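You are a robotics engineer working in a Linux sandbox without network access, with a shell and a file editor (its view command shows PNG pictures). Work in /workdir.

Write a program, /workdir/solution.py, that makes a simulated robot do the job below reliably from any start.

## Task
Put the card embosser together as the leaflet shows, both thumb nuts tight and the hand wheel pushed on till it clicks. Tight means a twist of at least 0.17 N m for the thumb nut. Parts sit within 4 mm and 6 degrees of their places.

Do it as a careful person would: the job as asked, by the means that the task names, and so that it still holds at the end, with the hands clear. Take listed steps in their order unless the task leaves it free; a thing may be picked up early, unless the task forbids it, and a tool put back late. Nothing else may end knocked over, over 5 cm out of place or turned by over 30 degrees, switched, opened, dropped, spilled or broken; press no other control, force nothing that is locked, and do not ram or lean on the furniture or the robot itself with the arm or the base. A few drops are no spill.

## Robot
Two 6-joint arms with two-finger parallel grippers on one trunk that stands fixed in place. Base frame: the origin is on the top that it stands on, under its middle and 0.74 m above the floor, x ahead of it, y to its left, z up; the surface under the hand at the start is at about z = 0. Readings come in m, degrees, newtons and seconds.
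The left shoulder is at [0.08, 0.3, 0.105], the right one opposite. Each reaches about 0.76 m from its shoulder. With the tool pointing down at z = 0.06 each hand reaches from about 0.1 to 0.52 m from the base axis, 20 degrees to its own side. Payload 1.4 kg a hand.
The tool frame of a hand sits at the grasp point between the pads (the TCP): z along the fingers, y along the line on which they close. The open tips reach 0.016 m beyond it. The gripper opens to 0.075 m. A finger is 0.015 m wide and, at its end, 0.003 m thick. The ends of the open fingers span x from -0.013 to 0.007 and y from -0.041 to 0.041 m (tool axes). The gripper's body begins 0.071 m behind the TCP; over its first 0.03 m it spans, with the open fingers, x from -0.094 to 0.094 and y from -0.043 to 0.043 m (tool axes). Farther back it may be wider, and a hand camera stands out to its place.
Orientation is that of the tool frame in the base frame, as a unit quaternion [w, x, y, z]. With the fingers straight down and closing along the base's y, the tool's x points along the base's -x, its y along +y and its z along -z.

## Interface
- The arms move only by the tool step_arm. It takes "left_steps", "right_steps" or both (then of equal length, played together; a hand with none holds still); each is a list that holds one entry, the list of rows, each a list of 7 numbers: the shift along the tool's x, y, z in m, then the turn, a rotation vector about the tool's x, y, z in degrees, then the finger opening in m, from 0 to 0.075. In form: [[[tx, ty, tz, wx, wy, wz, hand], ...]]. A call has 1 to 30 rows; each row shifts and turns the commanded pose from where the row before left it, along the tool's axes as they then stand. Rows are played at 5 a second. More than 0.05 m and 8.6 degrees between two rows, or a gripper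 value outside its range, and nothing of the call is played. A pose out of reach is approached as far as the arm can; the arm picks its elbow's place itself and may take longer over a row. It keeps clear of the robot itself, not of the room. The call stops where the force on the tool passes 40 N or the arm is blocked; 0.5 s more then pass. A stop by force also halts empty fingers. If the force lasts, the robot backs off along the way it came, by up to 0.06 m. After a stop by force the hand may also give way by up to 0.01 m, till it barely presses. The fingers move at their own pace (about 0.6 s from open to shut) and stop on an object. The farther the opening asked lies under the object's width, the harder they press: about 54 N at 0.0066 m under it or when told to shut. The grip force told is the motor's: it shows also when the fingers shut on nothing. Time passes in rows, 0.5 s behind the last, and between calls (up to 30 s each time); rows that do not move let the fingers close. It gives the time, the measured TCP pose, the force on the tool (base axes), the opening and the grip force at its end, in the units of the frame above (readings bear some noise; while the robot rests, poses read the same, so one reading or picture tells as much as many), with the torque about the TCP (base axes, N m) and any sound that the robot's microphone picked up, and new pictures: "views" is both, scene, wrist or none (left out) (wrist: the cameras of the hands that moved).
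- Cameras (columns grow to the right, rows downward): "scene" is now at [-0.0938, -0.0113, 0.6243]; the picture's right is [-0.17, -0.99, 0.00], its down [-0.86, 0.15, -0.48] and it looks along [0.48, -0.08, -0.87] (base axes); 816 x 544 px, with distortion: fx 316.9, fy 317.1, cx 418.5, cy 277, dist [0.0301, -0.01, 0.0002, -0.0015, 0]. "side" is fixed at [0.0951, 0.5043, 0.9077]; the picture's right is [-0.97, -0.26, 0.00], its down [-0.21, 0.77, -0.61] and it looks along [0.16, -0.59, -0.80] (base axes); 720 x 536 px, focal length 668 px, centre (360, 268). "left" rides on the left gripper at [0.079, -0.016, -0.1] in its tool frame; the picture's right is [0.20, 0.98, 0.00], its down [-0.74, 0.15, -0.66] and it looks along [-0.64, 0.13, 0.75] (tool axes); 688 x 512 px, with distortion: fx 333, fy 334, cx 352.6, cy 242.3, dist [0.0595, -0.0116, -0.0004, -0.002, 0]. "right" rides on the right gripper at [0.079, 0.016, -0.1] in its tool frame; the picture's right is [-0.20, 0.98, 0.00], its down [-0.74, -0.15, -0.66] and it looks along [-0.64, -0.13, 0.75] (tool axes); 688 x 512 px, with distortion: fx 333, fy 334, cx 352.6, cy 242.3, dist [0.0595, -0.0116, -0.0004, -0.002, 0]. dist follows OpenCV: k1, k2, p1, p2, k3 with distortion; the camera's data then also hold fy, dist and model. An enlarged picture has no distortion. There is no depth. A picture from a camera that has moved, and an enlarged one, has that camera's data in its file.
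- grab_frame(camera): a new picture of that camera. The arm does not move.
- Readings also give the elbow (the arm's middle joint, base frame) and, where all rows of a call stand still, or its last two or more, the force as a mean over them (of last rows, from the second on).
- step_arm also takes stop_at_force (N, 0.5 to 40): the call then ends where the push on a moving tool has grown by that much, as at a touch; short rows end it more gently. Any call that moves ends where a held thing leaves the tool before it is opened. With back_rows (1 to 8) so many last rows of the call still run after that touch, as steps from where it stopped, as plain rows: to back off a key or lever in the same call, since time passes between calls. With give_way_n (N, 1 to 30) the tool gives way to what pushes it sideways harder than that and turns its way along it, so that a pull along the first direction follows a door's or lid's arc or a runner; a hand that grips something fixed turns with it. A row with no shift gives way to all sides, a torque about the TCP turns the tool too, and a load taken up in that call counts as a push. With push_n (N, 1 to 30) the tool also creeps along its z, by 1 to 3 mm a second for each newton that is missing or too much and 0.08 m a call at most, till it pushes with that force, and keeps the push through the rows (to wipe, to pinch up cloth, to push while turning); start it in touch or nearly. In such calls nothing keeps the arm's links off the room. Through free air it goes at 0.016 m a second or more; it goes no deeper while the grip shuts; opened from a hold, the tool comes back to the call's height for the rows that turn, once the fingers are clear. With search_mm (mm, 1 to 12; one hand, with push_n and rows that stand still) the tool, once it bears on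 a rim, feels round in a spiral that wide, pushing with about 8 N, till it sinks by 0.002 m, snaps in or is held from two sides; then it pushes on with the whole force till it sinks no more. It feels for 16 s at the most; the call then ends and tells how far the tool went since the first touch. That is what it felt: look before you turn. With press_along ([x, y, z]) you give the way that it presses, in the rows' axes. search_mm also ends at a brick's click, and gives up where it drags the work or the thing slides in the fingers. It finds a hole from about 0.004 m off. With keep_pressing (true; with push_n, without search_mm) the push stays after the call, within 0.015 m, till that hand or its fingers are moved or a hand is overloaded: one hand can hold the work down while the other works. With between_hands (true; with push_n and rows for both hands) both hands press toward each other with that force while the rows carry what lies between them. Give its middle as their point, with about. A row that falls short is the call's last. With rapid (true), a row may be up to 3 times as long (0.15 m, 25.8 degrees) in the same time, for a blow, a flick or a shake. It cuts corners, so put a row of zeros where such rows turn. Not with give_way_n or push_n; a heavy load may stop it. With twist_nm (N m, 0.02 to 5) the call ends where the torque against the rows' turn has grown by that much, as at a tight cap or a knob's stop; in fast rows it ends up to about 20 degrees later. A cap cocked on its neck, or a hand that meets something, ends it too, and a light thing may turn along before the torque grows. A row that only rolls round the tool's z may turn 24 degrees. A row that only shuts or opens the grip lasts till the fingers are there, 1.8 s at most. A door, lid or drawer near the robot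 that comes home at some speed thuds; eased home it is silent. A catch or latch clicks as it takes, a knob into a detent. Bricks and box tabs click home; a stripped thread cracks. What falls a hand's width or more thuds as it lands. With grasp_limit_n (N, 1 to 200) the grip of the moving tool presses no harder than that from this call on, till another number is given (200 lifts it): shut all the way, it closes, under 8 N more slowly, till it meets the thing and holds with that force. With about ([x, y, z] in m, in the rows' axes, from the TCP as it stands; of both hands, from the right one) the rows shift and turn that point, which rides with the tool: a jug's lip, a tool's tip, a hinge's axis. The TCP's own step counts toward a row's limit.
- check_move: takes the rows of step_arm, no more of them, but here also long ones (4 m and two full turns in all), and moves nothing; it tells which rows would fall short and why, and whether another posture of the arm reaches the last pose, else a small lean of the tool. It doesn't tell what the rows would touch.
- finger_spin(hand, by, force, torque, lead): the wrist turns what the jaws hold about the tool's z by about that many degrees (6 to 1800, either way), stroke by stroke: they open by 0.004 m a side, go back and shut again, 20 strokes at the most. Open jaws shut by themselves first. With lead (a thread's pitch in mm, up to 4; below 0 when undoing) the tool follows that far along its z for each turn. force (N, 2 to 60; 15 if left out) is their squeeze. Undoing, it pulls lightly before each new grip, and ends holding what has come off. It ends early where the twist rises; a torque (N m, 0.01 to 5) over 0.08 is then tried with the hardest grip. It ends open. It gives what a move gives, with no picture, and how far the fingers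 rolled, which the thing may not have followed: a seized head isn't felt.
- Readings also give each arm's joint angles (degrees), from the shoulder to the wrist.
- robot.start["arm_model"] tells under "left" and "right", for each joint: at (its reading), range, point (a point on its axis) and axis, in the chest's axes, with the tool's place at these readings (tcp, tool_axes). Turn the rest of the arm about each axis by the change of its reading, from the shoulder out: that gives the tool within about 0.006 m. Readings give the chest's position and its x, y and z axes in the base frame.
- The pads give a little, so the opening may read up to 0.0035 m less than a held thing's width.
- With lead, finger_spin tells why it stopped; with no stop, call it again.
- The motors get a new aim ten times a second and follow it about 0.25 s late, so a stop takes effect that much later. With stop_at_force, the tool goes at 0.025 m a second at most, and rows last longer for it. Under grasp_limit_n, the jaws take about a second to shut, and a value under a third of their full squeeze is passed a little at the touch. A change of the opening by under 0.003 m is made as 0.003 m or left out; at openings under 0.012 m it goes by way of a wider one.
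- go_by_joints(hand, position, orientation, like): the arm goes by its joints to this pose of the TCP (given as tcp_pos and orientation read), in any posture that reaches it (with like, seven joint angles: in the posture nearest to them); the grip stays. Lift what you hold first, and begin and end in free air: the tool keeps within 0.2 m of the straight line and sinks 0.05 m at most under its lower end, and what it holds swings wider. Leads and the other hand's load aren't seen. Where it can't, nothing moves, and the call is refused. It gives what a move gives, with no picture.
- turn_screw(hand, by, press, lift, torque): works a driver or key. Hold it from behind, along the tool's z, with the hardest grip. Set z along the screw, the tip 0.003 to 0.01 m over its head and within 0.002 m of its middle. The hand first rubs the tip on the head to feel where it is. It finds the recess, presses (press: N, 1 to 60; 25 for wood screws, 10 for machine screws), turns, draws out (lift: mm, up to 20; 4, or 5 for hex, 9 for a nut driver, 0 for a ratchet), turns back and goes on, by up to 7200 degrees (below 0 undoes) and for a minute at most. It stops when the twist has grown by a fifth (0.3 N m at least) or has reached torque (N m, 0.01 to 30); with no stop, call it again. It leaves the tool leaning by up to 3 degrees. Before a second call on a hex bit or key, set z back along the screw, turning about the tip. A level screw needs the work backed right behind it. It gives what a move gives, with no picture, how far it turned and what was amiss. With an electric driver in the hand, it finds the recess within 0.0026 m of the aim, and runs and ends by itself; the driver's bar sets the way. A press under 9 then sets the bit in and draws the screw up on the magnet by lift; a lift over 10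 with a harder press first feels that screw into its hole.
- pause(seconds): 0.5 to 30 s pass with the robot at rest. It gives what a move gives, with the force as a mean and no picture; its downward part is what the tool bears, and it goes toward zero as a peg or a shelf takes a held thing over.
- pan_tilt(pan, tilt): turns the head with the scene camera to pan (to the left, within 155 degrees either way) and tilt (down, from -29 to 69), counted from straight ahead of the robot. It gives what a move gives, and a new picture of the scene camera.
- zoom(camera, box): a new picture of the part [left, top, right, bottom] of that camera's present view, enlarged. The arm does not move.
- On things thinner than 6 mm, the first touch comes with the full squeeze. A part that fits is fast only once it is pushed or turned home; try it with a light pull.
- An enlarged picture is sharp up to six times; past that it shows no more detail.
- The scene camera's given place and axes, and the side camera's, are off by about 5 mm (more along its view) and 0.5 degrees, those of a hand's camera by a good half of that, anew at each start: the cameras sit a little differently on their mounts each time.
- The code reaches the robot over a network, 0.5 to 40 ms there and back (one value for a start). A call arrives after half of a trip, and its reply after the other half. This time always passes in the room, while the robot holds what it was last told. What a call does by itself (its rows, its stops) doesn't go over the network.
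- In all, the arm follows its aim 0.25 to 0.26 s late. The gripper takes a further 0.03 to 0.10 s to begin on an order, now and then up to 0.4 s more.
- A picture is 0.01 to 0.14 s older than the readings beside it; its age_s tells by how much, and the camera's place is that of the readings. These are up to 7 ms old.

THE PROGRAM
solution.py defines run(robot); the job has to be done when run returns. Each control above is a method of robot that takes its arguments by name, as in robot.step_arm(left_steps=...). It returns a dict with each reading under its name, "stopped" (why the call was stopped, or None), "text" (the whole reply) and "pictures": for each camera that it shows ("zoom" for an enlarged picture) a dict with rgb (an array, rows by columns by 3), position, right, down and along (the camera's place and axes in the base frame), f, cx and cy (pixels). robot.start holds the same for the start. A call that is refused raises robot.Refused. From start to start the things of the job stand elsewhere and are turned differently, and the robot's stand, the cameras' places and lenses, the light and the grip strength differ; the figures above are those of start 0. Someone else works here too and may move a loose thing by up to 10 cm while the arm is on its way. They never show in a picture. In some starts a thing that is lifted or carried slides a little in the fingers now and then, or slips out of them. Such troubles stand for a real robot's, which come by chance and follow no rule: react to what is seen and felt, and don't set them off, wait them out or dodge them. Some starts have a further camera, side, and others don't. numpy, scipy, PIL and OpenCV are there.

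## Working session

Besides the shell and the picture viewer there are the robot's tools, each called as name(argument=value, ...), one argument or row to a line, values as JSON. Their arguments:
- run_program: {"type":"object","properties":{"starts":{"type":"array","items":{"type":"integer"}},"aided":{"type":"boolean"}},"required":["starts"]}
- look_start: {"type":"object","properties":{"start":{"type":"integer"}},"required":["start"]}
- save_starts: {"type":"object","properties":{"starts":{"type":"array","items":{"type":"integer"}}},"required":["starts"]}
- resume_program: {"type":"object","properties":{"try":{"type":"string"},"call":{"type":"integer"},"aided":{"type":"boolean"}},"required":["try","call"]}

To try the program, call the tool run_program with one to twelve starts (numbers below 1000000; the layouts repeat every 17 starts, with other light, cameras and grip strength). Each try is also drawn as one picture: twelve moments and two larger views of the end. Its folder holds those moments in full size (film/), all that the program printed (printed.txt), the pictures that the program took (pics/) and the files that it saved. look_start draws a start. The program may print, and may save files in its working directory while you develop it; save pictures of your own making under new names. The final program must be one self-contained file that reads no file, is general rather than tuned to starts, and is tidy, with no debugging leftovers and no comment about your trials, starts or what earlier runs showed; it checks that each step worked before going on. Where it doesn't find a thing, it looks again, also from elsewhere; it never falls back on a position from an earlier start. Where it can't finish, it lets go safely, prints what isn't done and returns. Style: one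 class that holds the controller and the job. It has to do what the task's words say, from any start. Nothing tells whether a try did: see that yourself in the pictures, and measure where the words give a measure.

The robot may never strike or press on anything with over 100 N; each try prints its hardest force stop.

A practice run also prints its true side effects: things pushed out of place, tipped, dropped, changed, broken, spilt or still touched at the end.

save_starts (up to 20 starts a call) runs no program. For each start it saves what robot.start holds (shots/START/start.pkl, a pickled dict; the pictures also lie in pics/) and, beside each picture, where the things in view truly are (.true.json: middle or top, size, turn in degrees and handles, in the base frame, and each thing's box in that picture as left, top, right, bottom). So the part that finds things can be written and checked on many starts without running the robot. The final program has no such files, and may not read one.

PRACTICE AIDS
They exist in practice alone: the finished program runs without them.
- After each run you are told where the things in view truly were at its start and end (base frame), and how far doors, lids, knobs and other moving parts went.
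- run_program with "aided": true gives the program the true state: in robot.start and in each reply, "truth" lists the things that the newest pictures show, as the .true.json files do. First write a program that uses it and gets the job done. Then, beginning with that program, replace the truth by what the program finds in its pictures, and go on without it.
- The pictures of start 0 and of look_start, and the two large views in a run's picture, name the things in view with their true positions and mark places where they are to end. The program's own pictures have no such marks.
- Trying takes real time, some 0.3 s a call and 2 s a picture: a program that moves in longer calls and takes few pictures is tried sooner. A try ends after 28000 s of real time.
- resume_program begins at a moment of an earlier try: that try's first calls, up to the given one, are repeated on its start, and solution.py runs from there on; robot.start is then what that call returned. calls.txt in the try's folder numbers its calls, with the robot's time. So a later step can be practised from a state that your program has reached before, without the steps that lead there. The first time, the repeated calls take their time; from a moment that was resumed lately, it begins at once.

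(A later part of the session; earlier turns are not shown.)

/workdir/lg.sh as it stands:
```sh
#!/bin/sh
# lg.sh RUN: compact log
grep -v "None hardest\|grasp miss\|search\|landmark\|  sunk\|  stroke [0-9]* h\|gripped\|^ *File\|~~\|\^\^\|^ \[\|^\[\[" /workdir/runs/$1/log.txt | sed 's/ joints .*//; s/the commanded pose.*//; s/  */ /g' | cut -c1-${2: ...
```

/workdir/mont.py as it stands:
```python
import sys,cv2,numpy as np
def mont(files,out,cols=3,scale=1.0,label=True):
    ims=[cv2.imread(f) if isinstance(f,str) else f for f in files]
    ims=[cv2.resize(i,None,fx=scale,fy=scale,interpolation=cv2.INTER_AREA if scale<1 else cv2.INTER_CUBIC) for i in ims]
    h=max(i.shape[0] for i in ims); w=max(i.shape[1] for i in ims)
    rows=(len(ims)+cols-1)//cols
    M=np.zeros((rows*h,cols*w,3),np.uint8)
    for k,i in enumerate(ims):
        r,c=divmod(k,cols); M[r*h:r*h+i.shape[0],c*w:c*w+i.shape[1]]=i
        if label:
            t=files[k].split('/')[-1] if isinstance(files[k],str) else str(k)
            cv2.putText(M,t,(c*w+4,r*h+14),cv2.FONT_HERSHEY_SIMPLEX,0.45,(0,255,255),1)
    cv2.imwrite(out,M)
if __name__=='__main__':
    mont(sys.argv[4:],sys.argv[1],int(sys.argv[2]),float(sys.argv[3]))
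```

```bash
cd /workdir && cat src/b_arm.py
```

```text
# ---------------------------------------------------------------- the arm

JOINTS = [0, 1, 3, 4, 5, 6]
STIFFNESS = np.array([80, 80, 80, 10, 10, 10])  # N m per radian
SHAKE = np.array([1, 1, -1, 1, 1, 1])  # joints that swing like this hardly move the tool
TIP = 15.7  # from the TCP to the fingers' ends
OPEN = 0.075


def arm_of(start, hand):
    """The arm's chain and state. offset leads from joint readings to true angles, sag from
    a command to the readings at rest. goal holds the readings wanted, and aim the commanded
    pose, which is known only roughly while the arm is adrift."""
    model, chest = start['arm_model'][hand], np.array(start['chest position'])
    shot = start['pictures'][hand]
    w, x, y, z = start[hand + '_orientation']
    read = pose(Rotation.from_quat([x, y, z, w]).as_matrix(), start[hand + '_tcp_pos'])
    camera = Rotation.from_matrix(np.c_[shot['right'], shot['down'], shot['along']]).as_matrix()
    return Record(
        hand=hand, zero=np.array(model['at'])[JOINTS] * DEG, limits=np.array(model['range'])[JOINTS].T * DEG,
        points=np.array(model['point'])[JOINTS] + chest, axes=unit(np.array(model['axis'])[JOINTS]),
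        home=pose(Rotation.from_matrix(np.transpose(model['tool_axes'])).as_matrix(), model['tcp'] + chest),
        mount=inverse(read) @ pose(camera, shot['position']),
        lens=Record(f=shot['f'], centre=np.array([shot['cx'], shot['cy']]), size=np.array(shot['rgb'].shape[1::-1])),
        offset=np.zeros(6), sag=np.zeros(6), goal=np.array(start[hand + '_joint angles'])[JOINTS] * DEG,
        aim=read, adrift=True, opening=OPEN)


def chain(arm, angles):
    """The tool's pose and its Jacobian."""
    axes, place, lines_ = np.eye(3), np.zeros(3), []
    for axis, point, angle in zip(arm.axes, arm.points, angles - arm.zero):
        lines_.append((axes @ axis, axes @ point + place))
        axes = axes @ rotation(axis * angle)
        place = lines_[-1][1] - axes @ point
    tool = pose(axes, place) @ arm.home
    along, through = np.array(lines_).transpose(1, 0, 2)
    return tool, np.vstack([np.cross(along, tool[:3, 3] - through).T, along.T])


def tool_at(arm, readings):
    return chain(arm, readings + arm.offset)[0]


def elbow_and_motor(arm, readings):
    """The poses of the elbow and of the wrist's motor, which stands out along its z."""
    link = np.eye(4)
    for index, angle in enumerate((readings + arm.offset - arm.zero)[:4]):
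        link = link @ turn(arm.axes[index], angle / DEG, arm.points[index])
        if index == 1:
            elbow = pose(place=apply(link, arm.points[2]))
    return elbow, link @ pose(np.c_[arm.axes[3], np.cross(arm.axes[3], arm.axes[4]), -arm.axes[4]], arm.points[4])


def readings_for(arm, target):
    """The joint readings at which the tool truly has this pose, or None."""
    x, y = target[:2, 3] - arm.points[0][:2]
    angles = arm.zero.copy()
    angles[0] = np.arctan2(y, x)
    angles[5] = (angles[0] - np.arctan2(-target[0, 1], target[1, 1]) + np.pi) % (2 * np.pi) - np.pi
    for _ in range(25):
        tool, jacobian = chain(arm, angles)
        error = difference(target, tool)
        if np.abs(error).max() < 1e-5:
            return angles - arm.offset
        step = np.linalg.solve(jacobian.T @ jacobian + 1e-6 * np.eye(6), jacobian.T @ error)
        angles += step * min(1, 0.5 / np.abs(step).max())
    return None


def friction(readings):
    """The lag at which each joint starts to slide. The shoulder's grows as the arm reaches out."""
    shoulder = np.maximum(np.asarray(readings) * np.eye(6)[1], -15 * DEG)
    return np.array([0.5, 0.88, 1.2, 0.95, 1.0, 0.72]) * DEG + 0.015 * shoulder


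def bend(arm, readings, point, force):
    """How far each joint's command has to lead it for the tool to press with a force at a point."""
    tool, jacobian = chain(arm, readings + arm.offset)
    return np.r_[force, np.cross(point - tool[:3, 3], force)] @ jacobian / STIFFNESS


def slack(arm, readings):
    """Degrees between the joints and their limits, beyond what shaking them takes."""
    if readings is None:
        return -99.0
    return min((readings - arm.limits[0]).min(), (arm.limits[1] - readings).min()) / DEG - 2.5


def raised(arm, tool, height):
    """Readings for the tool at another height, leaning outward as far as the wrist needs."""
    tool = pose(tool[:3, :3], [*tool[:2, 3], height])
    hinge = unit(np.cross(tool[:3, 3] - arm.points[0], Z))
    for lean in range(0, 60, 3):
        readings = readings_for(arm, turn(hinge, lean, tool[:3, 3]) @ tool)
        if readings is not None:
            readings[5] = np.clip(readings[5], arm.limits[0, 5] + 2.6 * DEG, arm.limits[1, 5] - 2.6 * DEG)
        if slack(arm, readings) > 0:
            return readings
    return None


def between(arm, start, end, stride=0.025, swing=7.0):
    """Readings in even steps from start, which is left out, to end."""
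    step = difference(tool_at(arm, end), tool_at(arm, start))
    count = max(norm(step[:3]) / stride, norm(step[3:]) / DEG / swing, np.abs(end - start).max() / DEG / swing)
    return list(np.linspace(start, end, int(count) + 2)[1:])


def grasp(yaw, tilt, anchor, depth):
    """A tool pose from above whose fingers reach depth past the anchor."""
    return shift(anchor) @ turn(Z, yaw) @ turn(Y, 180 - tilt) @ shift(0, 0, depth - TIP)


# ---------------------------------------------------------------- the parts

def part_kind(width, spread, entry, play, grips, twins, short=0.0, way=Z, hover=22, spare=(), tumbles=(), steady=0):
    """Sizes in mm. width lies between the fingers and spread is their opening before and after
    the grip. The part first meets the frame entry from its seat, along way, may then be off by
    play (along the frame's axes), and is let go short of the seat. twins are the turns that leave
    it looking the same. The spare grips serve only to move it to a better place or to right it.
    tumbles are the other ways in which it can lie, and it rights itself from steady degrees."""
    def ranked(options):
        return [Record(tool=tool, cost=cost) for tool, cost in sorted(options, key=lambda grip: grip[1])]

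    return Record(width=width * MM, spread=np.array(spread) * MM, entry=entry, way=way, short=short, hover=hover,
                  play=np.array(play) * MM, twins=twins, grips=ranked(grips), spare=ranked(spare),
                  lies=[np.eye(4), *tumbles], steady=steady)


def across(height, depth, places, yaws=(90,)):
    return [(grasp(yaw, tilt, (0, y, height), depth), abs(tilt - 10) / 12 + abs(y - places[0]) / 10)
            for yaw in yaws for tilt in range(-10, 31, 5) for y in places]


def upright(height, depth):
    return [(grasp(0, tilt, (0, 0, height), depth), abs(tilt - 10) / 12) for tilt in range(-25, 31, 5)]


def all_round(anchor, depth, closings):
    """Grips from every side that close along the y axis of one of the given turns."""
    return [(shift(anchor) @ closing @ grasp(0, tilt, (0, 0, 0), depth), 3 + abs((tilt + 45) % 90 - 45) / 90)
            for closing in closings for tilt in range(0, 360, 5)]


def block_kind(height, entry, depth):
    middle = np.array([0, 0, height / 2])
    return part_kind(19.4, (38, 30), entry, (1, 0.3, 9), upright(height - depth, depth),
                     HALF_TURNS + [turn(axis, 180, middle * MM) for axis in (X, Y)], 3,
                     spare=all_round(middle, 1.5, [np.eye(4), turn(Z, 90), turn(X, 90)]),
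                     tumbles=[turn(Y, 90), turn(X, 90)], steady=22)


HALF_TURNS = [turn(Z, 0), turn(Z, 180)]
ROLLS = [turn(Y, angle) for angle in (0, 10, -10)]
KINDS = {
    'feed table': part_kind(46, (66, 56), 8, (1, 1, 9), across(46.5, 9, (0, -10)), HALF_TURNS,
                            spare=all_round((0, 41.5, 24), 5, [turn(axis, a) for axis in (X, Z) for a in (90, -90)]),
                            tumbles=[turn(X, 90), turn(Y, 90), turn(X, 180)], steady=12),
    'rubber roller': part_kind(32, (50, 42), 62, (1.5, 1.5, 9), across(0, 8, (0, -8, -16, 8), (90, -90)), ROLLS),
    'bearing block': block_kind(20, 50, 4.5),
    'fluted roller': part_kind(32, (50, 44), 30, (1.5, 1.5, 9), across(0, 8, (0, -8)),
                               [roll @ half for roll in ROLLS for half in HALF_TURNS]),
    'pressure block': block_kind(18, 18, 4),
    'bridge plate': part_kind(52, (72, 66), 19, (0.6, 0.6, 9), across(4, 6, (-18, -10)), HALF_TURNS),
    'thumb nut': part_kind(24, (42, 36), 11.5, (0.5, 0.5, 9), upright(9.5, 4),
                           [turn(Z, angle) for angle in sorted(range(-180, 180, 15), key=abs)], 3,
                           spare=all_round((0, 0, 7.5), 1, [np.eye(4)]), tumbles=[turn(Y, 90), turn(Y, 180)], steady=9),
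    'hand wheel': part_kind(51, (70, 64), 18, (1.2, 9, 1.6),
                            [(grasp(90, tilt, (0, y, 0), 8), abs(tilt + 10) / 8 + y / 5)
                             for tilt in range(-37, 3, 3) for y in (0, 3)]
                            + [(grasp(-90, tilt, (0, 0, 0), 8), 2) for tilt in range(0, 25, 8)],
                            [turn(Y, angle) for angle in (0, 10, -10, 20, -20, 30, -30, -40, -46, -52, -58,
                                                          *range(60, 300, 30))],
                            way=Y, hover=14, spare=all_round((0, 0, 0), 3, [turn(Z, 90), turn(Z, -90)]),
                            tumbles=[turn(X, 90), turn(X, -90)], steady=8),
}

# The leaflet's steps: each part and its seat in the frame.
STEPS = [
    ('feed table', (-54, 0, 12)),
    ('rubber roller', (0, 0, 44)),
    ('bearing block', (0, -60, 50)), ('bearing block', (0, 60, 50)),
    ('fluted roller', (0, 0, 76)),
    ('pressure block', (0, -60, 82)), ('pressure block', (0, 60, 82)),
    ('bridge plate', (0, 0, 100)),
    ('thumb nut', (-17, -60, 108)), ('thumb nut', (17, 60, 108)),
    ('hand wheel', (0, 81, 44)),
]
SPOTS = [(-145, -35), (-135, -55), (-160, -10), (-145, 20)]  # bare table before the frame
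PUSH = 30  # newtons that the wheel may need
GOES = 14  # at fitting one part
LANDMARKS = ('feed table', 'bridge plate')
KNURLED = ('thumb nut', 'hand wheel')


def thing(kind, pieces, seat=(0, 0, 0)):
    """A thing and what is known of it. A round one has its axis as spin."""
    spin = {'rubber roller': Y, 'fluted roller': Y, 'hand wheel': Y, 'thumb nut': Z}.get(kind, np.zeros(3))
    return Record(kind=kind, model=shape(pieces, rough=0.7 if kind in KNURLED else 0.4), coarse=shape(pieces, 3),
                  seat=shift(seat), spin=spin, pose=None, grip=None, fitted=None, lay=None, gauged=None,
                  twin=np.eye(4), votes=0.0)


def small(item):
    return item.model.radius < 0.04


def likest(part, at, like):
    """Of the poses in which the part looks much the same as at one, the nearest to another."""
    twins = HALF_TURNS if part.kind in MARKS else KINDS[part.kind].twins
    at = max((at @ twin for twin in twins), key=lambda twin: (twin * like)[:3, :3].sum())
    return at @ turn(part.spin, rotation_vector(inverse(at) @ like) @ part.spin / DEG)


def levelled(item, at):
    """The pose in which a thing would rest on a level top, if that is near the given one."""
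    up = unit(at[2, :3] * (1, 0, 1)) if item.spin[1] and abs(at[2, 1]) < 0.7 else at[2, :3].round()
    tilt = np.cross(at[:3, :3] @ up, Z)
    return moved(at, np.r_[0, 0, 0, tilt]) if norm(tilt) < (0.25 if small(item) else 0.11) else at


def resting(item, attitude):
    """The attitude, shifted so that the thing stands on the origin with its middle above it."""
    lowest = apply(attitude, item.coarse.probes)[:, 2].min()
    return pose(place=-np.r_[apply(attitude, item.model.middle)[:2], lowest]) @ attitude


def attitudes_of(part, any_way):
    """The ways in which a part may lie: as it was laid out, or else also tumbled or propped up."""
    lies = KINDS[part.kind].lies if any_way else [np.eye(4)]
    leans = [np.eye(4)] + [turn(axis, 25) for axis in (X, Y) if small(part) and any_way]
    span, attitudes = 180 if len(lies) > 1 or part.kind == 'rubber roller' else 90, []
    for attitude in [resting(part, lean @ lie) for lie in lies for lean in leans]:
        yaws = [0] if abs(attitude[2, :3] @ part.spin) > 0.99 else range(-span, span, 15 if small(part) else 6)
        attitudes += [shift(0, 0, height) @ turn(Z, yaw) @ attitude for yaw in yaws
                      for height in ((13, 2) if part.kind == 'bridge plate' else (4,))]
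    return attitudes


def room_pieces():
    """What the hand keeps clear of, from the frame: table, leaflets and the wall at the right."""
    return [box(-600, 600, -700, 700, -60, 0), box(-600, 600, -700, -429, 0, 600),
            prism([(0, 158), (0, 500), (400, 500), (400, 460)], -500, 700, axis=1)]
```

```bash
cd /workdir && ./lg.sh 049_start124 220 | sed -n 1,200p | cut -c1-220 | tail -150
```

```text
 moored [ 0.06 0.02 0.04 -0.07 0.02 -0.01]
offset [ 0. 0.48 -0.26 -0.16 1.25 3.21] mount [ 3.3 -0.2 3. ] [-0. -0. -0.] frame [334.5 -14.7 -0. ] [ 0. 0. -0.1]
 votes 0.22
 votes 0.17
== call 19 t 51 real 162 feed table
 plan feed table ease 4.0 [-0. -0.6 53.2] [ 3.9 -3.9 89.9] [ 208.3 -208. 2.2] [-0. 0. -2.2]
 line up 35 height 3.4 off [-0.69 -0.31 -0.15]
 seen in 4.8
 down 0.3 [0.2, -0.1, 0.0]
 seen down -0.3
 placed 44 ('0.81 0.90', '[ 0.3 -0. -0.9] [ 0. -0.3 0.2]')
== call 46 t 108 real 209 rubber roller
 plan rubber roller ease 2.9 [-0. -2. 7.4] [ 11.8 -11.8 89.4] [ 364. -288.3 18.1] [-0. -0. -2.7]
 votes 0.51
 votes 0.76
 votes 0.93
 line up 61 height 2.5 off [-0.07 -0.35 -0.18]
 seen in 5.1
 down 1.1 [0.3, 0.3, 0.0]
 seen down 1.0
 placed 70 ('0.97 0.58', '[ 0. -2.7 0.2] [1.2 0. 0.2]')
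 votes 1.24
== call 70 t 168 real 251 bearing block
 plan bearing block ease 0.7 [-0. 0. 26.7] [ 0. -0. 0.] [ 237.6 -291.4 2.8] [ 0. 0. -2.7]
 stage 3.6 ('[ 237.6 -291.4 29.5] [ 0. 0. -2.7]', '[189.4 -49.4 -0. ] [ 0. 0. -0.1]', '[189.4 -49.4 26.7] [-0. -0. -0.1]')
== call 90 t 204 real 278 bearing block
 plan bearing block ease 3.6 [-1.9 0. 26.5] [ 0. -10. 0.] [187.9 -53.3 -1.3] [-0.1 0.3 0. ]
 ! 102 step_arm stopped in row 4 (right hand): the held thing left the tool; 
Trouble: the bearing block has left the fingers.
 moored [ 0.02 0.08 -0.01 0.12 0.09 -0. ]
== call 106 t 233 real 291 bearing block
 plan bearing block ease 0.7 [-0. 0. 26.7] [ 0. -0. 0.] [ 236. -336.5 3.6] [-0. -0. -1.9]
 stage 2.8 ('[ 236. -336.5 30.3] [-0. -0. -1.9]', '[189.4 -49.4 -0. ] [ 0. 0. -0.1]', '[189.4 -49.4 26.7] [-0. -0. -0.1]')
== call 136 t 296 real 358 bearing block
 plan bearing block ease 3.6 [-1.9 0. 26.5] [ 0. -10. 0.] [188. -52.7 -1.2] [-0.1 0.4 0. ]
 line up 151 height 3.8 off [ 0.26 0.64 -0.41]
 line up 153 height 4.9 off [ 0.24 -1.22 -0.34]
 line up 155 height 7.5 off [-0.77 -0.04 -0.2 ]
 seen in 8.9
 down 2.3 [1.9, 1.8, 1.7]
 seen down 2.0
 placed 164 ('0.99 0.46', '[ 0.4 -0.7 0.1] [-0.4 0.9 0.3]')
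== call 164 t 359 real 406 bearing block
 plan bearing block ease -2.7 [-5.6 0. 25.2] [ 0. -30. 0.] [230.1 -59.6 -4.1] [ -0.7 -1.8 -129.9]
 stage -2.7 ('[226.5 -63.2 21.2] [ 11.6 -27.5 49.3]', '[189.4 -49.4 -0. ] [ 0. 0. 29.9]', '[184.6 -52.1 25.2] [ 7.8 -29.3 29.2]')
Trouble: the bearing block is out of reach.
== call 165 t 370 real 427 bearing block
 plan bearing block ease -3.5 [-4.7 0. 25.7] [ 0. -25. 0.] [231.1 -59.7 -4.2] [ -0.4 -1.9 -129.7]
 stage -3.5 ('[228. -62.7 21.5] [ 9.4 -23. 49.8]', '[189.4 -49.4 -0. ] [ 0. 0. -30.1]', '[185.3 -47. 25.6] [ -6.6 -24.4 -29.7]')
Trouble: the bearing block is out of reach.
== call 176 t 405 real 481 bearing block
 plan bearing block ease -2.6 [-5.6 0. 25.2] [ 0. -30. 0.] [230.7 -59.5 -3.7] [ -0.6 -1.8 -130.1]
 stage -2.6 ('[227. -63.1 21.6] [ 11.6 -27.6 49.1]', '[189.4 -49.4 -0. ] [ 0. 0. 29.9]', '[184.6 -52.1 25.2] [ 7.8 -29.3 29.2]')
Trouble: the bearing block is out of reach.
== call 187 t 445 real 552 bearing block
 plan bearing block ease -2.7 [-4.7 0. 25.7] [ 0. -25. 0.] [229.8 -60.6 -4.3] [ -0.6 -1.9 -129.9]
 stage -2.7 ('[226.7 -63.5 21.4] [ 9.4 -22.9 49.6]', '[189.4 -49.4 -0. ] [ 0. 0. -30.1]', '[185.3 -47. 25.6] [ -6.6 -24.4 -29.7]')
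Trouble: the bearing block is out of reach.
== call 198 t 483 real 614 bearing block
 plan bearing block ease -1.7 [-5.6 0. 25.2] [ 0. -30. 0.] [229.2 -60. -4.2] [-1.5 0.6 50.3]
 stage -1.7 ('[225.6 -63.7 21.1] [ 11.7 -27.4 49.4]', '[189.4 -49.4 -0. ] [ 0. 0. 29.9]', '[184.6 -52.1 25.2] [ 7.8 -29.3 29.2]')
Trouble: the bearing block is out of reach.
== call 209 t 521 real 672 bearing block
 plan bearing block ease -2.5 [-4.7 0. 25.7] [ 0. -25. 0.] [230.1 -60.4 -3.4] [ -0.6 -1. -129.6]
 stage -2.5 ('[227.1 -63.6 22.3] [ 10.2 -22.8 49.7]', '[189.4 -49.4 -0. ] [ 0. 0. -30.1]', '[185.3 -47. 25.6] [ -6.6 -24.4 -29.7]')
Trouble: the bearing block is out of reach.
== call 220 t 558 real 716 bearing block
 plan bearing block ease -3.2 [-5.6 0. 25.2] [ 0. -30. 0.] [231.4 -59.5 -4.3] [ -0.5 -1.9 -130. ]
 stage -3.2 ('[227.7 -63.1 21. ] [ 11.5 -27.6 49.2]', '[189.4 -49.4 -0. ] [ 0. 0. 29.9]', '[184.6 -52.1 25.2] [ 7.8 -29.3 29.2]')
Trouble: the bearing block is out of reach.
== call 231 t 595 real 763 bearing block
 plan bearing block ease -2.8 [-5.6 0. 25.2] [ 0. -30. 0.] [231. -59.1 -3.9] [ -0.5 -1.9 -129.8]
 stage -2.8 ('[227.3 -62.7 21.4] [ 11.6 -27.6 49.4]', '[189.4 -49.4 -0. ] [ 0. 0. 29.9]', '[184.6 -52.1 25.2] [ 7.8 -29.3 29.2]')
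Trouble: the bearing block is out of reach.
== call 242 t 634 real 815 bearing block
 plan bearing block ease -2.7 [-5.6 0. 25.2] [ 0. -30. 0.] [231.5 -59.1 -3.9] [-1.5 0.4 50.1]
 stage -2.7 ('[227.8 -62.8 21.4] [ 11.6 -27.6 49.3]', '[189.4 -49.4 -0. ] [ 0. 0. 29.9]', '[184.6 -52.1 25.2] [ 7.8 -29.3 29.2]')
Trouble: the bearing block is out of reach.
== call 253 t 671 real 859 bearing block
 plan bearing block ease -3.1 [-5.6 0. 25.2] [ 0. -30. 0.] [231.1 -59.2 -4.2] [-1.4 0.5 50.1]
 stage -3.1 ('[227.5 -62.9 21.1] [ 11.7 -27.5 49.3]', '[189.4 -49.4 -0. ] [ 0. 0. 29.9]', '[184.6 -52.1 25.2] [ 7.8 -29.3 29.2]')
Trouble: the bearing block is out of reach.
== call 264 t 706 real 902 bearing block
 plan bearing block ease -3.2 [-4.7 0. 25.7] [ 0. -25. 0.] [230.4 -59.7 -4.2] [ -0.6 -1.8 -129.8]
 stage -3.2 ('[227.3 -62.6 21.5] [ 9.5 -22.8 49.6]', '[189.4 -49.4 -0. ] [ 0. 0. -30.1]', '[185.3 -47. 25.6] [ -6.6 -24.4 -29.7]')
Trouble: the bearing block is out of reach.
== call 275 t 740 real 936 bearing block
 plan bearing block ease -2.5 [-5.6 0. 25.2] [ 0. -30. 0.] [230.3 -59.2 -3.7] [-1.5 0.5 50.1]
 stage -2.5 ('[226.6 -62.9 21.6] [ 11.7 -27.6 49.3]', '[189.4 -49.4 -0. ] [ 0. 0. 29.9]', '[184.6 -52.1 25.2] [ 7.8 -29.3 29.2]')
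Trouble: the bearing block is out of reach.
== call 286 t 774 real 968 bearing block
 plan bearing block ease -2.4 [-5.6 0. 25.2] [ 0. -30. 0.] [229.9 -59.1 -3.9] [-1.5 0.5 50. ]
 stage -2.4 ('[226.3 -62.7 21.4] [ 11.6 -27.5 49.2]', '[189.4 -49.4 -0. ] [ 0. 0. 29.9]', '[184.6 -52.1 25.2] [ 7.8 -29.3 29.2]')
Trouble: the bearing block is out of reach.
== call 297 t 810 real 1007 bearing block
 plan bearing block ease -2.9 [-4.7 0. 25.7] [ 0. -25. 0.] [230.5 -60.2 -4. ] [ -0.6 -1.9 -129.9]
 stage -2.9 ('[227.4 -63.2 21.7] [ 9.4 -22.9 49.6]', '[189.4 -49.4 -0. ] [ 0. 0. -30.1]', '[185.3 -47. 25.6] [ -6.6 -24.4 -29.7]')
Trouble: the bearing block is out of reach.
Trouble: the bearing block can't be fitted.
Not fitted: bearing block, fluted roller, pressure block, pressure block, bridge plate, thumb nut, thumb nut, hand wheel.
== call 310 t 855 real 1068 end
```

```bash
cd /workdir && ls runs/049_start124 | head -50; ls runs/049_start124/film | head -20; cat lg.sh; cat src/z_dev.py
```

```text
calls.txt
film
film.png
log.txt
o004.jpg
o006.jpg
o008.jpg
o010.jpg
o012.jpg
o014.jpg
o017.jpg
o019.jpg
o022.jpg
o025.jpg
o027.jpg
o032.jpg
o035.jpg
o038.jpg
o040.jpg
o044.jpg
o046.jpg
o048.jpg
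o051.jpg
o053.jpg
o058.jpg
o061.jpg
o063.jpg
o066.jpg
o070.jpg
o072.jpg
o075.jpg
o077.jpg
o081.jpg
o090.jpg
o092.jpg
o095.jpg
o097.jpg
o099.jpg
o109.jpg
o111.jpg
o113.jpg
o115.jpg
o116.jpg
o118.jpg
o121.jpg
o123.jpg
o127.jpg
o136.jpg
o138.jpg
o141.jpg
00_0s.png
01_25s.png
02_84s.png
03_118s.png
04_152s.png
05_197s.png
06_267s.png
07_337s.png
08_428s.png
09_538s.png
10_706s.png
11_855s.png
#!/bin/sh
# lg.sh RUN: compact log
grep -v "None hardest\|grasp miss\|search\|landmark\|  sunk\|  stroke [0-9]* h\|gripped\|^ *File\|~~\|\^\^\|^ \[\|^\[\[" /workdir/runs/$1/log.txt | sed 's/ joints .*//; s/the commanded pose.*//; s/  */ /g' | cut -c1-${2:-150}


# ================= development harness =================
import pickle,time,os,traceback
import builtins
LOG=[]
def print(*a):
    LOG.append(' '.join(map(str,a)))
    if LIVE:
        with open('log.txt','a') as f: f.write(LOG[-1]+'\n')
LIVE=False
np.set_printoptions(precision=2,suppress=True,linewidth=200)
def fmt(T): return '%s %s'%((T[:3,3]/MM).round(1),(rotation_vector(T)/DEG).round(1))
class Proxy:
    def __init__(s,r,n=0): s.r=r;s.start=r.start;s.n=n;s.Refused=r.Refused;s.t=0
    def __getattr__(s,k):
        def f(**kw):
            s.n+=1;r=getattr(s.r,k)(**kw);s.t=r.get('t',s.t)
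            lines=[l for l in r['text'].split('\n') if not l.startswith(('hardest press','stops so far','left_','right_','t:','chest','head','right joints','left joints'))]
            if (r.get('stopped') or [l for l in lines if l.strip() and k!='zoom']): print('  !',s.n,k,r.get('stopped'),' | '.join(lines)[:400])
            if k=='zoom': s.shot=r['pictures']['zoom']
            if 'truth' in r: s.truth=r['truth']
            return r
        return f
class Dev(Assembly):
    def look(s,*a,**k):
        pic=super().look(*a,**k);pic.n=s.robot.n;pic.items=[];s.flush();s.pic=pic;pic.rgb=s.robot.shot['rgb'];pic.blk=s.carried(s.tool(),s.reply[s.arm.hand+'_opening'])[:1]
        pic.state=pickle.dumps(s.state(True));pic.shot=s.robot.shot
        return pic
    def flush(s):
        pic=getattr(s,'pic',None)
        if pic is None: return
        im=pic.rgb[:,:,::-1].copy()
        for sh,T,ok,blk in pic.items:
            k,_=visible(pic,sh,T,blk)
            for u,v in project(pic,apply(T,sh.points[k])): cv2.circle(im,(int(u*16),int(v*16)),7,(0,255,0) if ok else (0,0,255),-1,cv2.LINE_AA,4)
        cv2.imwrite('o%03d.jpg'%pic.n,im,[1,92]);s.pic=None
        pickle.dump((cv2.imencode('.png',pic.rgb)[1],{k:v for k,v in pic.shot.items() if k!='rgb'},pic.state),open('p%03d.pkl'%pic.n,'wb'))
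    def measure(s,pic,item,at,*a,**k):
        f=super().measure(pic,item,at,*a,**k)
        if not getattr(s,'quiet',0):
            pic.items.append((item.model,f.pose if f else at,bool(f),s.blockers(item)))
            if VERBOSE or not f: print('   see',pic.n,item.kind,'NONE' if not f else 'match %.2f colour %.2f share %.2f  moved %s %s'%(f.match,f.colour,f.share,((apply(f.pose,item.model.middle)-apply(at,item.model.middle))/MM).round(1),(difference(f.pose,at)[3:]/DEG).round(1)))
        return f
    def search(s,pic,item,*a,**k):
        t=time.time();s.quiet=1;f=super().search(pic,item,*a,**k);s.quiet=0
        if f: pic.items.append((item.model,f.pose,True,s.blockers(item)))
        print('   search',pic.n,item.kind,'%.1fs'%(time.time()-t),f and 'match %.2f colour %.2f share %.2f %s'%(f.match,f.colour,f.share,fmt(f.pose)))
        return f
    def calibrate(s):
        m=s.arm.mount.copy();super().calibrate();print('offset',s.arm.offset/DEG,'mount',fmt(inverse(m)@s.arm.mount),'frame',fmt(s.frame.pose))
    def state(s,light=True):
        strip=lambda p:{k:v for k,v in vars(p).items() if k not in('model','coarse')}
        d={k:v for k,v in vars(s).items() if k not in('robot','built','frame','parts','room','columns','bulges','hands','held','pic','reply')}
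        return dict(d=d,frame=strip(s.frame),parts=[strip(p) for p in s.parts],held=[i for i,p in enumerate(s.parts) if p is s.held],n=s.robot.n,reply={k:v for k,v in s.reply.items() if k not in('pictures','truth')})
    def mark(s,name):
        pickle.dump(s.state(),open('s%03d.pkl'%s.robot.n,'wb'));print('== call',s.robot.n,'t %.0f'%s.robot.t,'real %.0f'%(time.time()-T00),name)
    def restore(s,S):
        vars(s).update(S['d']);s.mishaps=s.mishaps if isinstance(s.mishaps,list) else [];vars(s.frame).update(S['frame']);s.reply=S['reply']
        for p,d in zip(s.parts,S['parts']): vars(p).update(d)
        s.held=s.parts[S['held'][0]] if S['held'] else None
        s.built=thing('frame',frame_pieces()+[placed(q,o.fitted) for o in s.parts if o.kind in LANDMARKS and o.fitted is not None for q in part_pieces(o.kind)])
def revive(S,robot=None):
    start=pickle.load(open('/workdir/shots/1/start.pkl','rb'))
    job=Dev(Record(start=start,n=S['n'],t=0));job.restore(S)
    if robot: job.robot=Proxy(robot,S['n'])
    return job
VERBOSE=0;RESUME=None;T00=time.time()
def run(robot):
    global T00,LIVE;T00=time.time();LIVE=True
    job=revive(pickle.load(open(RESUME,'rb')),robot) if RESUME else Dev(Proxy(robot))
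    try: main(job)
    except Exception as e: print(traceback.format_exc()[-1500:]);builtins.print('EXC',repr(e))
    job.flush();job.mark('end');builtins.print(LOG[-1],'unfitted',[p.kind for p in job.parts if p.fitted is None][:2])
def main(job): job.run()
def peek(job,point,name,cam='scene',half=60):
    r=job.robot.r;job.robot.n+=2
    d=r.grab_frame(camera=cam)['pictures'][cam]
    loc=np.array([d['right'],d['down'],d['along']])@(point-d['position']);u,v=loc[:2]/loc[2]*d['f']+(d['cx'],d['cy'])
    z=r.zoom(camera=cam,box=[int(u-half),int(v-half*.7),int(u+half),int(v+half*.7)])['pictures']['zoom']
    cv2.imwrite(name+'.jpg',z['rgb'][:,:,::-1]);pickle.dump(z,open(name+'.pkl','wb'))
```

```bash
cd /workdir && ls runs/049_start124/o*.jpg | tr '\n' ' ' | sed 's#runs/049_start124/##g'; python3 mont.py v/a.png 3 0.6 runs/049_start124/o099.jpg runs/049_start124/o109.jpg runs/049_start124/o111.jpg runs/049_start124/o113.jpg runs/049_start124/o115.jpg runs/049_start124/o116.jpg; sed -n 1,400p src/a_lib.py | grep -n "def frame_pieces" 
```

```text
o004.jpg o006.jpg o008.jpg o010.jpg o012.jpg o014.jpg o017.jpg o019.jpg o022.jpg o025.jpg o027.jpg o032.jpg o035.jpg o038.jpg o040.jpg o044.jpg o046.jpg o048.jpg o051.jpg o053.jpg o058.jpg o061.jpg o063.jpg o066.jpg o070.jpg o072.jpg o075.jpg o077.jpg o081.jpg o090.jpg o092.jpg o095.jpg o097.jpg o099.jpg o109.jpg o111.jpg o113.jpg o115.jpg o116.jpg o118.jpg o121.jpg o123.jpg o127.jpg o136.jpg o138.jpg o141.jpg o143.jpg o148.jpg o151.jpg o153.jpg o155.jpg o157.jpg o160.jpg o164.jpg o168.jpg o170.jpg o172.jpg o174.jpg o175.jpg o179.jpg o181.jpg o183.jpg o185.jpg o186.jpg o190.jpg o192.jpg o194.jpg o196.jpg o197.jpg o201.jpg o203.jpg o205.jpg o207.jpg o208.jpg o212.jpg o214.jpg o216.jpg o218.jpg o219.jpg o223.jpg o225.jpg o227.jpg o229.jpg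 o230.jpg o234.jpg o236.jpg o238.jpg o240.jpg o241.jpg o245.jpg o247.jpg o249.jpg o251.jpg o252.jpg o256.jpg o258.jpg o260.jpg o262.jpg o263.jpg o267.jpg o269.jpg o271.jpg o273.jpg o274.jpg o278.jpg o280.jpg o282.jpg o284.jpg o285.jpg o289.jpg o291.jpg o293.jpg o295.jpg o296.jpg o300.jpg o302.jpg o304.jpg o306.jpg o307.jpg 193:def frame_pieces():
```

View /workdir/v/a.png

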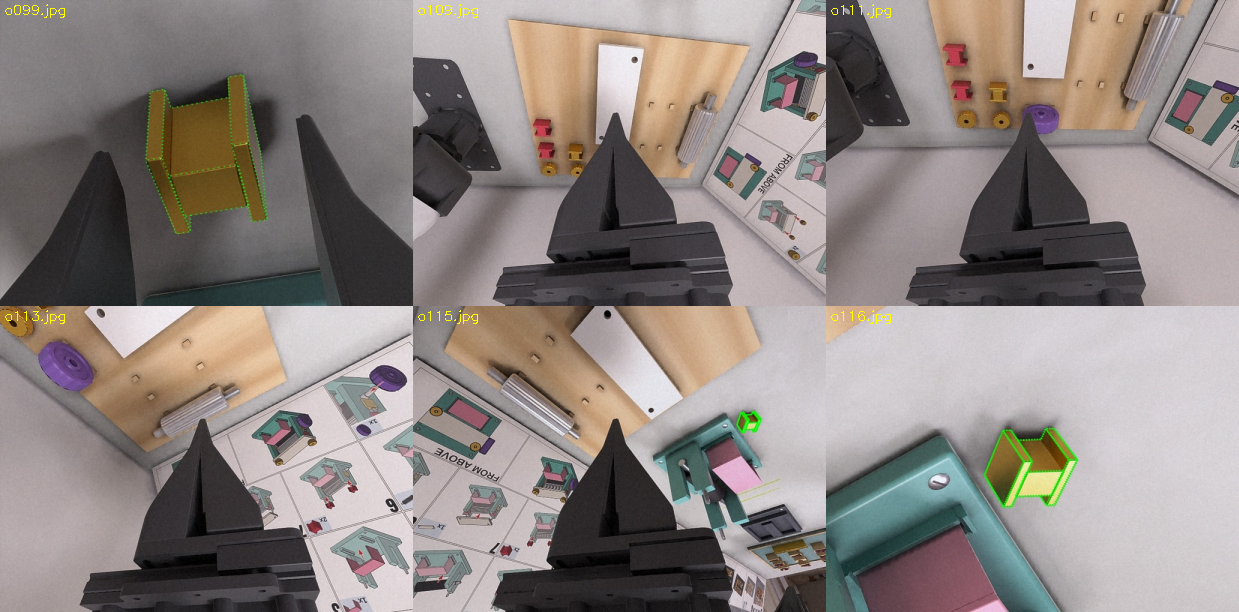

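```bash
cd /workdir && sed -n 150,330p src/a_lib.py; cat dev/off.py; cat dev/t22.py
```

```text
    lie rough mm off them."""
    start, end, one, other, sharp = map(np.array, zip(*[e for p in pieces for e in p.edges]))
    counts = np.maximum(1, norm(end - start) / (spacing * MM)).astype(int)
    edge = np.repeat(np.arange(len(counts)), counts)
    along = np.concatenate([(np.arange(count) + 0.5) / count for count in counts])
    points = start[edge] + along[:, None] * (end - start)[edge]
    solids = [piece for piece in pieces if piece.planes is not None]
    random, inside = np.random.default_rng(0), np.zeros((0, 3))
    if solids:
        sizes = np.array([np.sort(np.ptp(s.corners, axis=0))[1:].prod() for s in solids]) ** 1.5
        inside = np.array([s.middle + 0.7 * (random.choice(s.corners) - s.middle)
                           for s in random.choice(solids, 40, p=sizes / sizes.sum())])
    middle = (points.min(0) + points.max(0)) / 2
    probes = np.vstack([points[::max(1, round(3 / spacing))]] + [piece.middle for piece in solids])
    return Record(points=points, tangents=unit(end - start)[edge], sharp=sharp[edge],
                  sides=np.stack([one[edge], other[edge]]), solids=solids, inside=inside,
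                  probes=probes, middle=middle, radius=norm(points - middle).max(), rough=rough * MM)


def gap_between(first, first_pose, second, second_pose, enough=0.03):
    """How far two shapes stand apart (below zero: overlap), up to enough."""
    least = enough
    for a, a_pose, b, b_pose in ((first, first_pose, second, second_pose),
                                 (second, second_pose, first, first_pose)):
        points = apply(inverse(b_pose) @ a_pose, a.probes)
        points = points[norm(points - b.middle) < b.radius + least]
        for piece in b.solids if len(points) else ():
            near = points[norm(points - piece.middle) < piece.radius + max(least, 0)]
            if len(near):
                least = min(least, (near @ piece.planes[:, :3].T + piece.planes[:, 3]).max(1).min())
    return least


def least_gap(movers, obstacles, enough=0.02):
    """The least gap, up to enough, between two lists of shapes with their poses."""
    for mover in movers:
        for obstacle in obstacles:
            enough = gap_between(*mover, *obstacle, enough)
    return enough


# ---------------------------------------------------------------- models

def frame_pieces():
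    """X leads away from the robot, Y along the rollers to the left, Z up from the table."""
    pieces = [box(-87.6, 51.6, -72.35, 72.35, 0, 11.3)]
    for s in (1, -1):
        pieces += [prism([(12, t * 6.5), (12, t * 30), (100, t * 30), (100, t * 8.5), (96.8, t * 6.5)],
                         s * 54, s * 66, axis=1) for t in (1, -1)]
        pieces += [box(-7.5, 7.5, s * 53.99, s * 66.01, 12, 38),
                   prism([(s * 54, 12), (s * 50.4, 12), (s * 50.4, 33), (s * 54, 36.2)], -14, 14, axis=0),
                   lathe((3, 100), (3, 118.5), (2, 119.5), at=(s * 17, s * 60), n=16),
                   box(-80, -28, s * 36, s * 47, 12, 20),
                   loop(rectangle(-78, -30, s * 38, s * 45), 20)]
        pieces += [loop(circle(3.7, (x, s * 62.7), 16), 13.5) for x in (-78.2, 41.8)]
    return pieces


def block_pieces(height):
    return [box(-11, 11, 6.6, 9.7, 0, height), box(-11, 11, -6.6, -9.7, 0, height),
            box(-6, 6, -6.8, 6.8, 0.01, height - 0.01)]


def part_pieces(kind):
    """Each part in the attitude that it has in the finished embosser."""
    if kind == 'feed table':
        return [box(-22, 22, -43, 43, 45, 48)] + [
            box(-21.99, 21.99, s * 40, s * 43.01, 0, 47.99) for s in (1, -1)]
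    if kind == 'rubber roller':
        return [lathe((16, -48), (16, 48), axis=1, n=32), lathe((6, -70), (6, -48), axis=1),
                lathe((6, 48), (6, 72), axis=1), lathe((4, 72), (4, 87), (2, 90), axis=1)]
    if kind == 'fluted roller':
        return [lathe((12.8, -49.6), (16, -47.8), (16, 47.8), (12.8, 49.6), axis=1, n=32)] + [
            lathe((6, s * 49.6), (6, s * 70), axis=1) for s in (1, -1)]
    if kind == 'bridge plate':
        return [box(-26, 26, -73, 73, 0, 8)] + [loop(circle(4, (s * 17, s * 60), 16), 8) for s in (1, -1)]
    if kind == 'thumb nut':
        return [lathe((12.7, 4), (12.7, 13), n=32), lathe((12, 13), (12, 14), n=32), lathe((9.8, 0), (9.8, 4), n=32),
                loop(circle(3.35, n=16), 14)]
    if kind == 'hand wheel':
        return [lathe((24, -9), (25.6, -7), (25.6, 7), (24, 9), axis=1, n=32)] + [
            loop(circle(4.3), s * 9, s, axis=1) for s in (1, -1)]
    return block_pieces({'bearing block': 20, 'pressure block': 18}[kind])


# What tells a part's left end from its right one: the roller's long stub and the wheel's rings.
MARKS = {'rubber roller': [lathe((4, 73), (4, 87), (2, 90), axis=1)],
         'hand wheel': [loop(circle(radius), 9, axis=1) for radius in (19.8, 7.9)]}


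def hand_pieces(opening):
    """The gripper in tool axes: two fingers, its body and the camera on its stalk."""
    half, pieces = opening / MM / 2, []
    for s in (1, -1):
        tip, knee, root = [(rectangle(back, 7, s * half, s * (half + thick)), z) for back, thick, z in
                           ((-5.5, 2.8, 15.7), (-28.8, 7.5, -11), (-70, 26, -58))]
        pieces += [stack(tip, knee), stack(knee, root), box(-93, -30, s * half, s * (half + 27), -62, -50)]
    return pieces + [box(-94, 15, -44, 44, -100, -58), box(-120, 10, -43, 43, -190, -100),
                     box(10, 70, 4, 28, -135, -105),
                     prism([(-108, 70), (-94, 86), (-108, 98), (-114, 98), (-124, 84)], -2, 35, axis=1)]


def finger_outline(opening):
    """The stretches of the fingers' edges that the wrist camera sees against the room."""
    pairs = []
    for s in (1, -1):
        tip_out, knee, root, tip_in, heel, back = [
            np.array([x, s * (opening / MM / 2 + y), z]) for x, y, z in
            ((7, 2.77, 15.7), (7, 7.5, -11), (7, 24.6, -52), (7, 0, 15.7), (-5.5, -0.3, 15.7),
             (-64.6, 2.7, -52))]
        pairs += [(a + u * (b - a), a + v * (b - a)) for a, b, u, v in (
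            (tip_out, knee, 0.05, 0.95), (knee, root, 0.05, 0.6), (tip_in, tip_out, 0.3, 0.7),
            (tip_in, heel, 0.15, 0.85), (heel, back, 0.04, 0.6))]
    return shape([lines(pairs, X)], 0.7)


# Bounds of log(red / green), log(blue / green) and log(brightness), against the table's grey.
BRASS = [((0.1, -4, -3), (0.68, -0.5, 1)), ((-0.07, -4, 0), (0.11, -0.2, 1))]  # plain and glaring
COLOURS = {
    'frame': [((-1, -0.18, -3), (-0.18, 0.15, 1))],
    'feed table': [((0.17, -0.1, -3), (0.68, 0.32, 1))],
    'rubber roller': [((-0.15, -0.2, -4), (0.25, 0.25, -0.65))],
    'fluted roller': [((-0.1, -0.2, -1.5), (0.16, 0.1, 1))],
    'bearing block': BRASS,
    'pressure block': [((0.62, -0.35, -3), (2, 0.4, 1))],
    'bridge plate': [((-0.14, -0.1, -0.4), (0.1, 0.12, 1))],
    'thumb nut': BRASS,
    'hand wheel': [((-0.02, 0.2, -3), (0.6, 1.2, 1))],
}


# ---------------------------------------------------------------- pictures

def picture(shot, eye, white=None):
    """An undistorted shot, taken by a camera at the pose eye."""
    image = cv2.GaussianBlur(shot['rgb'].astype(np.float32), (0, 0), 0.8)
    tone = np.log(np.dstack([(image[..., [0, 2]] + 3) / (image[..., 1:2] + 3), image.mean(2) + 3]))
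    if white is None:
        grey = (image.min(2) > 70) & (image.max(2) < 250) & (np.abs(tone[..., :2]).max(2) < 0.25)
        white = np.median(tone[grey], axis=0) if grey.any() else np.array([0, 0, 5.1])
    return Record(image=image, tone=tone - white, white=white, eye=eye, f=shot['f'], maps={},
                  centre=np.array([shot['cx'], shot['cy']]) - 0.5, size=np.array(image.shape[1::-1]))


def project(pic, points):
    local = apply(inverse(pic.eye), points)
    return local[..., :2] / np.maximum(local[..., 2:], 0.01) * pic.f + pic.centre


def ray(pic, pixel):
    return pic.eye[:3, :3] @ np.r_[(pixel - pic.centre) / pic.f, 1]


def in_picture(pic, pixels):
    return ((pixels > 3) & (pixels < pic.size - 4)).all(-1)


def hidden(pic, points, model, at):
    """Which of the points lie behind the model."""
    back = inverse(at)
    eye = apply(back, pic.eye[:3, 3])
    rays = apply(back, points) - eye
    lengths, rays = norm(rays), unit(rays)
    behind = np.zeros(len(points), bool)
    for piece in model.solids:
        offset = piece.middle - eye
        reach = rays @ offset
        near = np.flatnonzero(~behind & (offset @ offset - reach ** 2 < piece.radius ** 2)
                              & (reach - piece.radius < lengths))
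        if len(near):
            slope = rays[near] @ piece.planes[:, :3].T
            slope[np.abs(slope) < 1e-9] = 1e-9
            cut = -(piece.planes[:, :3] @ eye + piece.planes[:, 3] + 0.05 * MM) / slope
            enter, leave = np.where(slope < 0, cut, 0).max(1), np.where(slope > 0, cut, 9).min(1)
            behind[near] = (0 < enter) & (enter < leave) & (enter < lengths[near])
    return behind


def visible(pic, model, at, blockers=()):
    """The model's edge points that show, and their share of those that face the camera."""
    facing = (model.sides * (apply(inverse(at), pic.eye[:3, 3]) - model.points)).sum(2) > 0
exec(open('/workdir/solution.py').read());exec(open('/workdir/dev/dbg2.py').read());from builtins import print
def load(run,n):
    png,shot,state=pickle.load(open(f'/workdir/runs/{run}/p{n:03d}.pkl','rb'))
    job=revive(pickle.loads(state));shot['rgb']=cv2.imdecode(png,1)
    pic=picture(shot,job.tool()@job.arm.mount,job.white);pic.n=n;pic.items=[];pic.rgb=shot['rgb']
    return job,pic
exec(open('../solution.py').read());exec(open('dbg2.py').read());from builtins import print
NAMES={'rubber roller':(0,-10,0),'fluted roller':(0,0,0),'bearing block':(0,0,-10.5),'pressure block':(0,0,-9),'bridge plate':(0,0,-4),'feed table':(0,0,-24),'thumb nut':(0,0,-7),'hand wheel':(0,0,0)}
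def layout(n):
    tr={}
    for f in glob.glob(f'../shots/{n}/pics/*.true.json'):
        T=json.load(open(f));T=T if isinstance(T,list) else T.get('things',T)
        for t in T:
            L=tr.setdefault(t['name'],[])
            if all(norm(np.array(t['centre'])-u['centre'])>.005 for u in L): L.append(t)
    S=pickle.load(open(f'../shots/{n}/start.pkl','rb'));j=Dev(Record(start=S,n=0))
    j.frame.pose=shift(378,-63,0) if tr['leaflet'][0]['centre'][0]>0.6 else shift(328,-13,0)
    j.site=j.frame.pose;R=turn(Z,tr['parts board'][0]['yaw']+90)
    for p in j.parts:
        if tr.get(p.kind): t=tr[p.kind].pop();p.pose=pose(place=t['centre'])@R@shift(NAMES[p.kind])
    return j
if __name__=='__main__':
  for n in map(int,sys.argv[1:]):
    j=layout(n);out=[];t=time.time()
    for p in j.parts:
        if p.pose is None: out.append(p.kind[:4]+' ?');p.fitted=p.seat;p.lay=shift(900,0,0);continue
        pl=j.plan_for(p);e='%.1f'%pl.ease
        if pl.ease<1: e+='>%.1f'%j.staging_for(p).ease
        p.twin=pl.there
        g=pl.tool;yaw=np.degrees(np.arctan2(-g[0,1],g[1,1]));tilt=np.degrees(np.arcsin(g[2,0]))
        out.append('%s %s'%(p.kind[:3],e)+(' (%.0f,%.0f)'%(yaw,-tilt) if p.kind[0] in 'th' else ''))
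        p.lay=p.pose;p.pose=j.seated(p);p.fitted=p.seat
    print(n,'S' if j.site[0,3]<.35 else 'U',' '.join(out),'%.0fs'%(time.time()-t),flush=True)
```

```bash
cd /workdir && ./lg.sh 049_start118 220 | sed -n '/== call .* hand wheel/,$p' | uniq -c | cut -c1-220 | head -90
```

```text
      1 == call 591 t 1618 real 1048 hand wheel
      1  plan hand wheel ease 2.8 [0. 5.1 7.4] [-12.6 12.6 89.4] [ 341.3 -416.9 30.5] [-0. 0. 1.4]
      1  votes 0.16
      1  votes 0.20
      1  votes 0.25
      1  votes 0.30
      1  ! 604 step_arm stopped in row 1 (right hand): the held thing left the tool; 
      1 Trouble: the hand wheel has left the fingers.
      1  moored [ 0.08 0.02 -0.07 0.08 0.03 -0.01]
      1 == call 608 t 1660 real 1071 hand wheel
      1  see 626 hand wheel NONE
      1  placed 626 None
      1  see 626 hand wheel NONE
      1  placed 626 None
      1  see 628 hand wheel NONE
      1  placed 628 None
      1  see 628 hand wheel NONE
      1  placed 628 None
      1  see 630 hand wheel NONE
      1  placed 630 None
      1  see 630 hand wheel NONE
      1  placed 630 None
      1 Trouble: the hand wheel isn't to be found.
      1 == call 631 t 1708 real 1112 hand wheel
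      1  see 649 hand wheel NONE
      1  placed 649 None
      1  see 649 hand wheel NONE
      1  placed 649 None
      1  see 651 hand wheel NONE
      1  placed 651 None
      1  see 651 hand wheel NONE
      1  placed 651 None
      1  see 653 hand wheel NONE
      1  placed 653 None
      1  see 653 hand wheel NONE
      1  placed 653 None
      1 Trouble: the hand wheel isn't to be found.
      1 == call 654 t 1754 real 1144 hand wheel
      1  see 672 hand wheel NONE
      1  placed 672 None
      1  see 672 hand wheel NONE
      1  placed 672 None
      1  see 674 hand wheel NONE
      1  placed 674 None
      1  see 674 hand wheel NONE
      1  placed 674 None
      1  see 676 hand wheel NONE
      1  placed 676 None
      1  see 676 hand wheel NONE
      1  placed 676 None
      1 Trouble: the hand wheel isn't to be found.
      1 == call 677 t 1802 real 1179 hand wheel
      1  see 695 hand wheel NONE
      1  placed 695 None
      1  see 695 hand wheel NONE
      1  placed 695 None
      1  see 697 hand wheel NONE
      1  placed 697 None
      1  see 697 hand wheel NONE
      1  placed 697 None
      1  see 699 hand wheel NONE
      1  placed 699 None
      1  see 699 hand wheel NONE
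      1  placed 699 None
      1 Trouble: the hand wheel isn't to be found.
      1 == call 700 t 1848 real 1209 hand wheel
      1  see 718 hand wheel NONE
      1  placed 718 None
      1  see 718 hand wheel NONE
      1  placed 718 None
      1  see 720 hand wheel NONE
      1  placed 720 None
      1  see 720 hand wheel NONE
      1  placed 720 None
      1  see 722 hand wheel NONE
      1  placed 722 None
      1  see 722 hand wheel NONE
      1  placed 722 None
      1 Trouble: the hand wheel isn't to be found.
      1 == call 723 t 1893 real 1239 hand wheel
      1  see 741 hand wheel NONE
      1  placed 741 None
      1  see 741 hand wheel NONE
      1  placed 741 None
      1  see 743 hand wheel NONE
      1  placed 743 None
      1  see 743 hand wheel NONE
      1  placed 743 None
      1  see 745 hand wheel NONE
      1  placed 745 None
```

```bash
cd /workdir && python3 mont.py v/a.png 4 0.5 $(ls runs/049_start118/o6[0-3]*.jpg | head -16) && grep -n "search\|real" runs/049_start118/log.txt | sed -n '/call 608/,/call 631/p' | cut -c1-200
```

```text
235:== call 608 t 1660 real 1071 hand wheel
236:   search 611 hand wheel 1.9s None
237:   search 613 hand wheel 1.9s None
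238:   search 615 hand wheel 2.4s None
239:   search 617 hand wheel 2.9s None
240:   search 619 hand wheel 2.6s None
241:   search 621 hand wheel 2.5s None
242:   search 623 hand wheel 3.1s None
243:   search 625 hand wheel 1.9s None
257:== call 631 t 1708 real 1112 hand wheel
```

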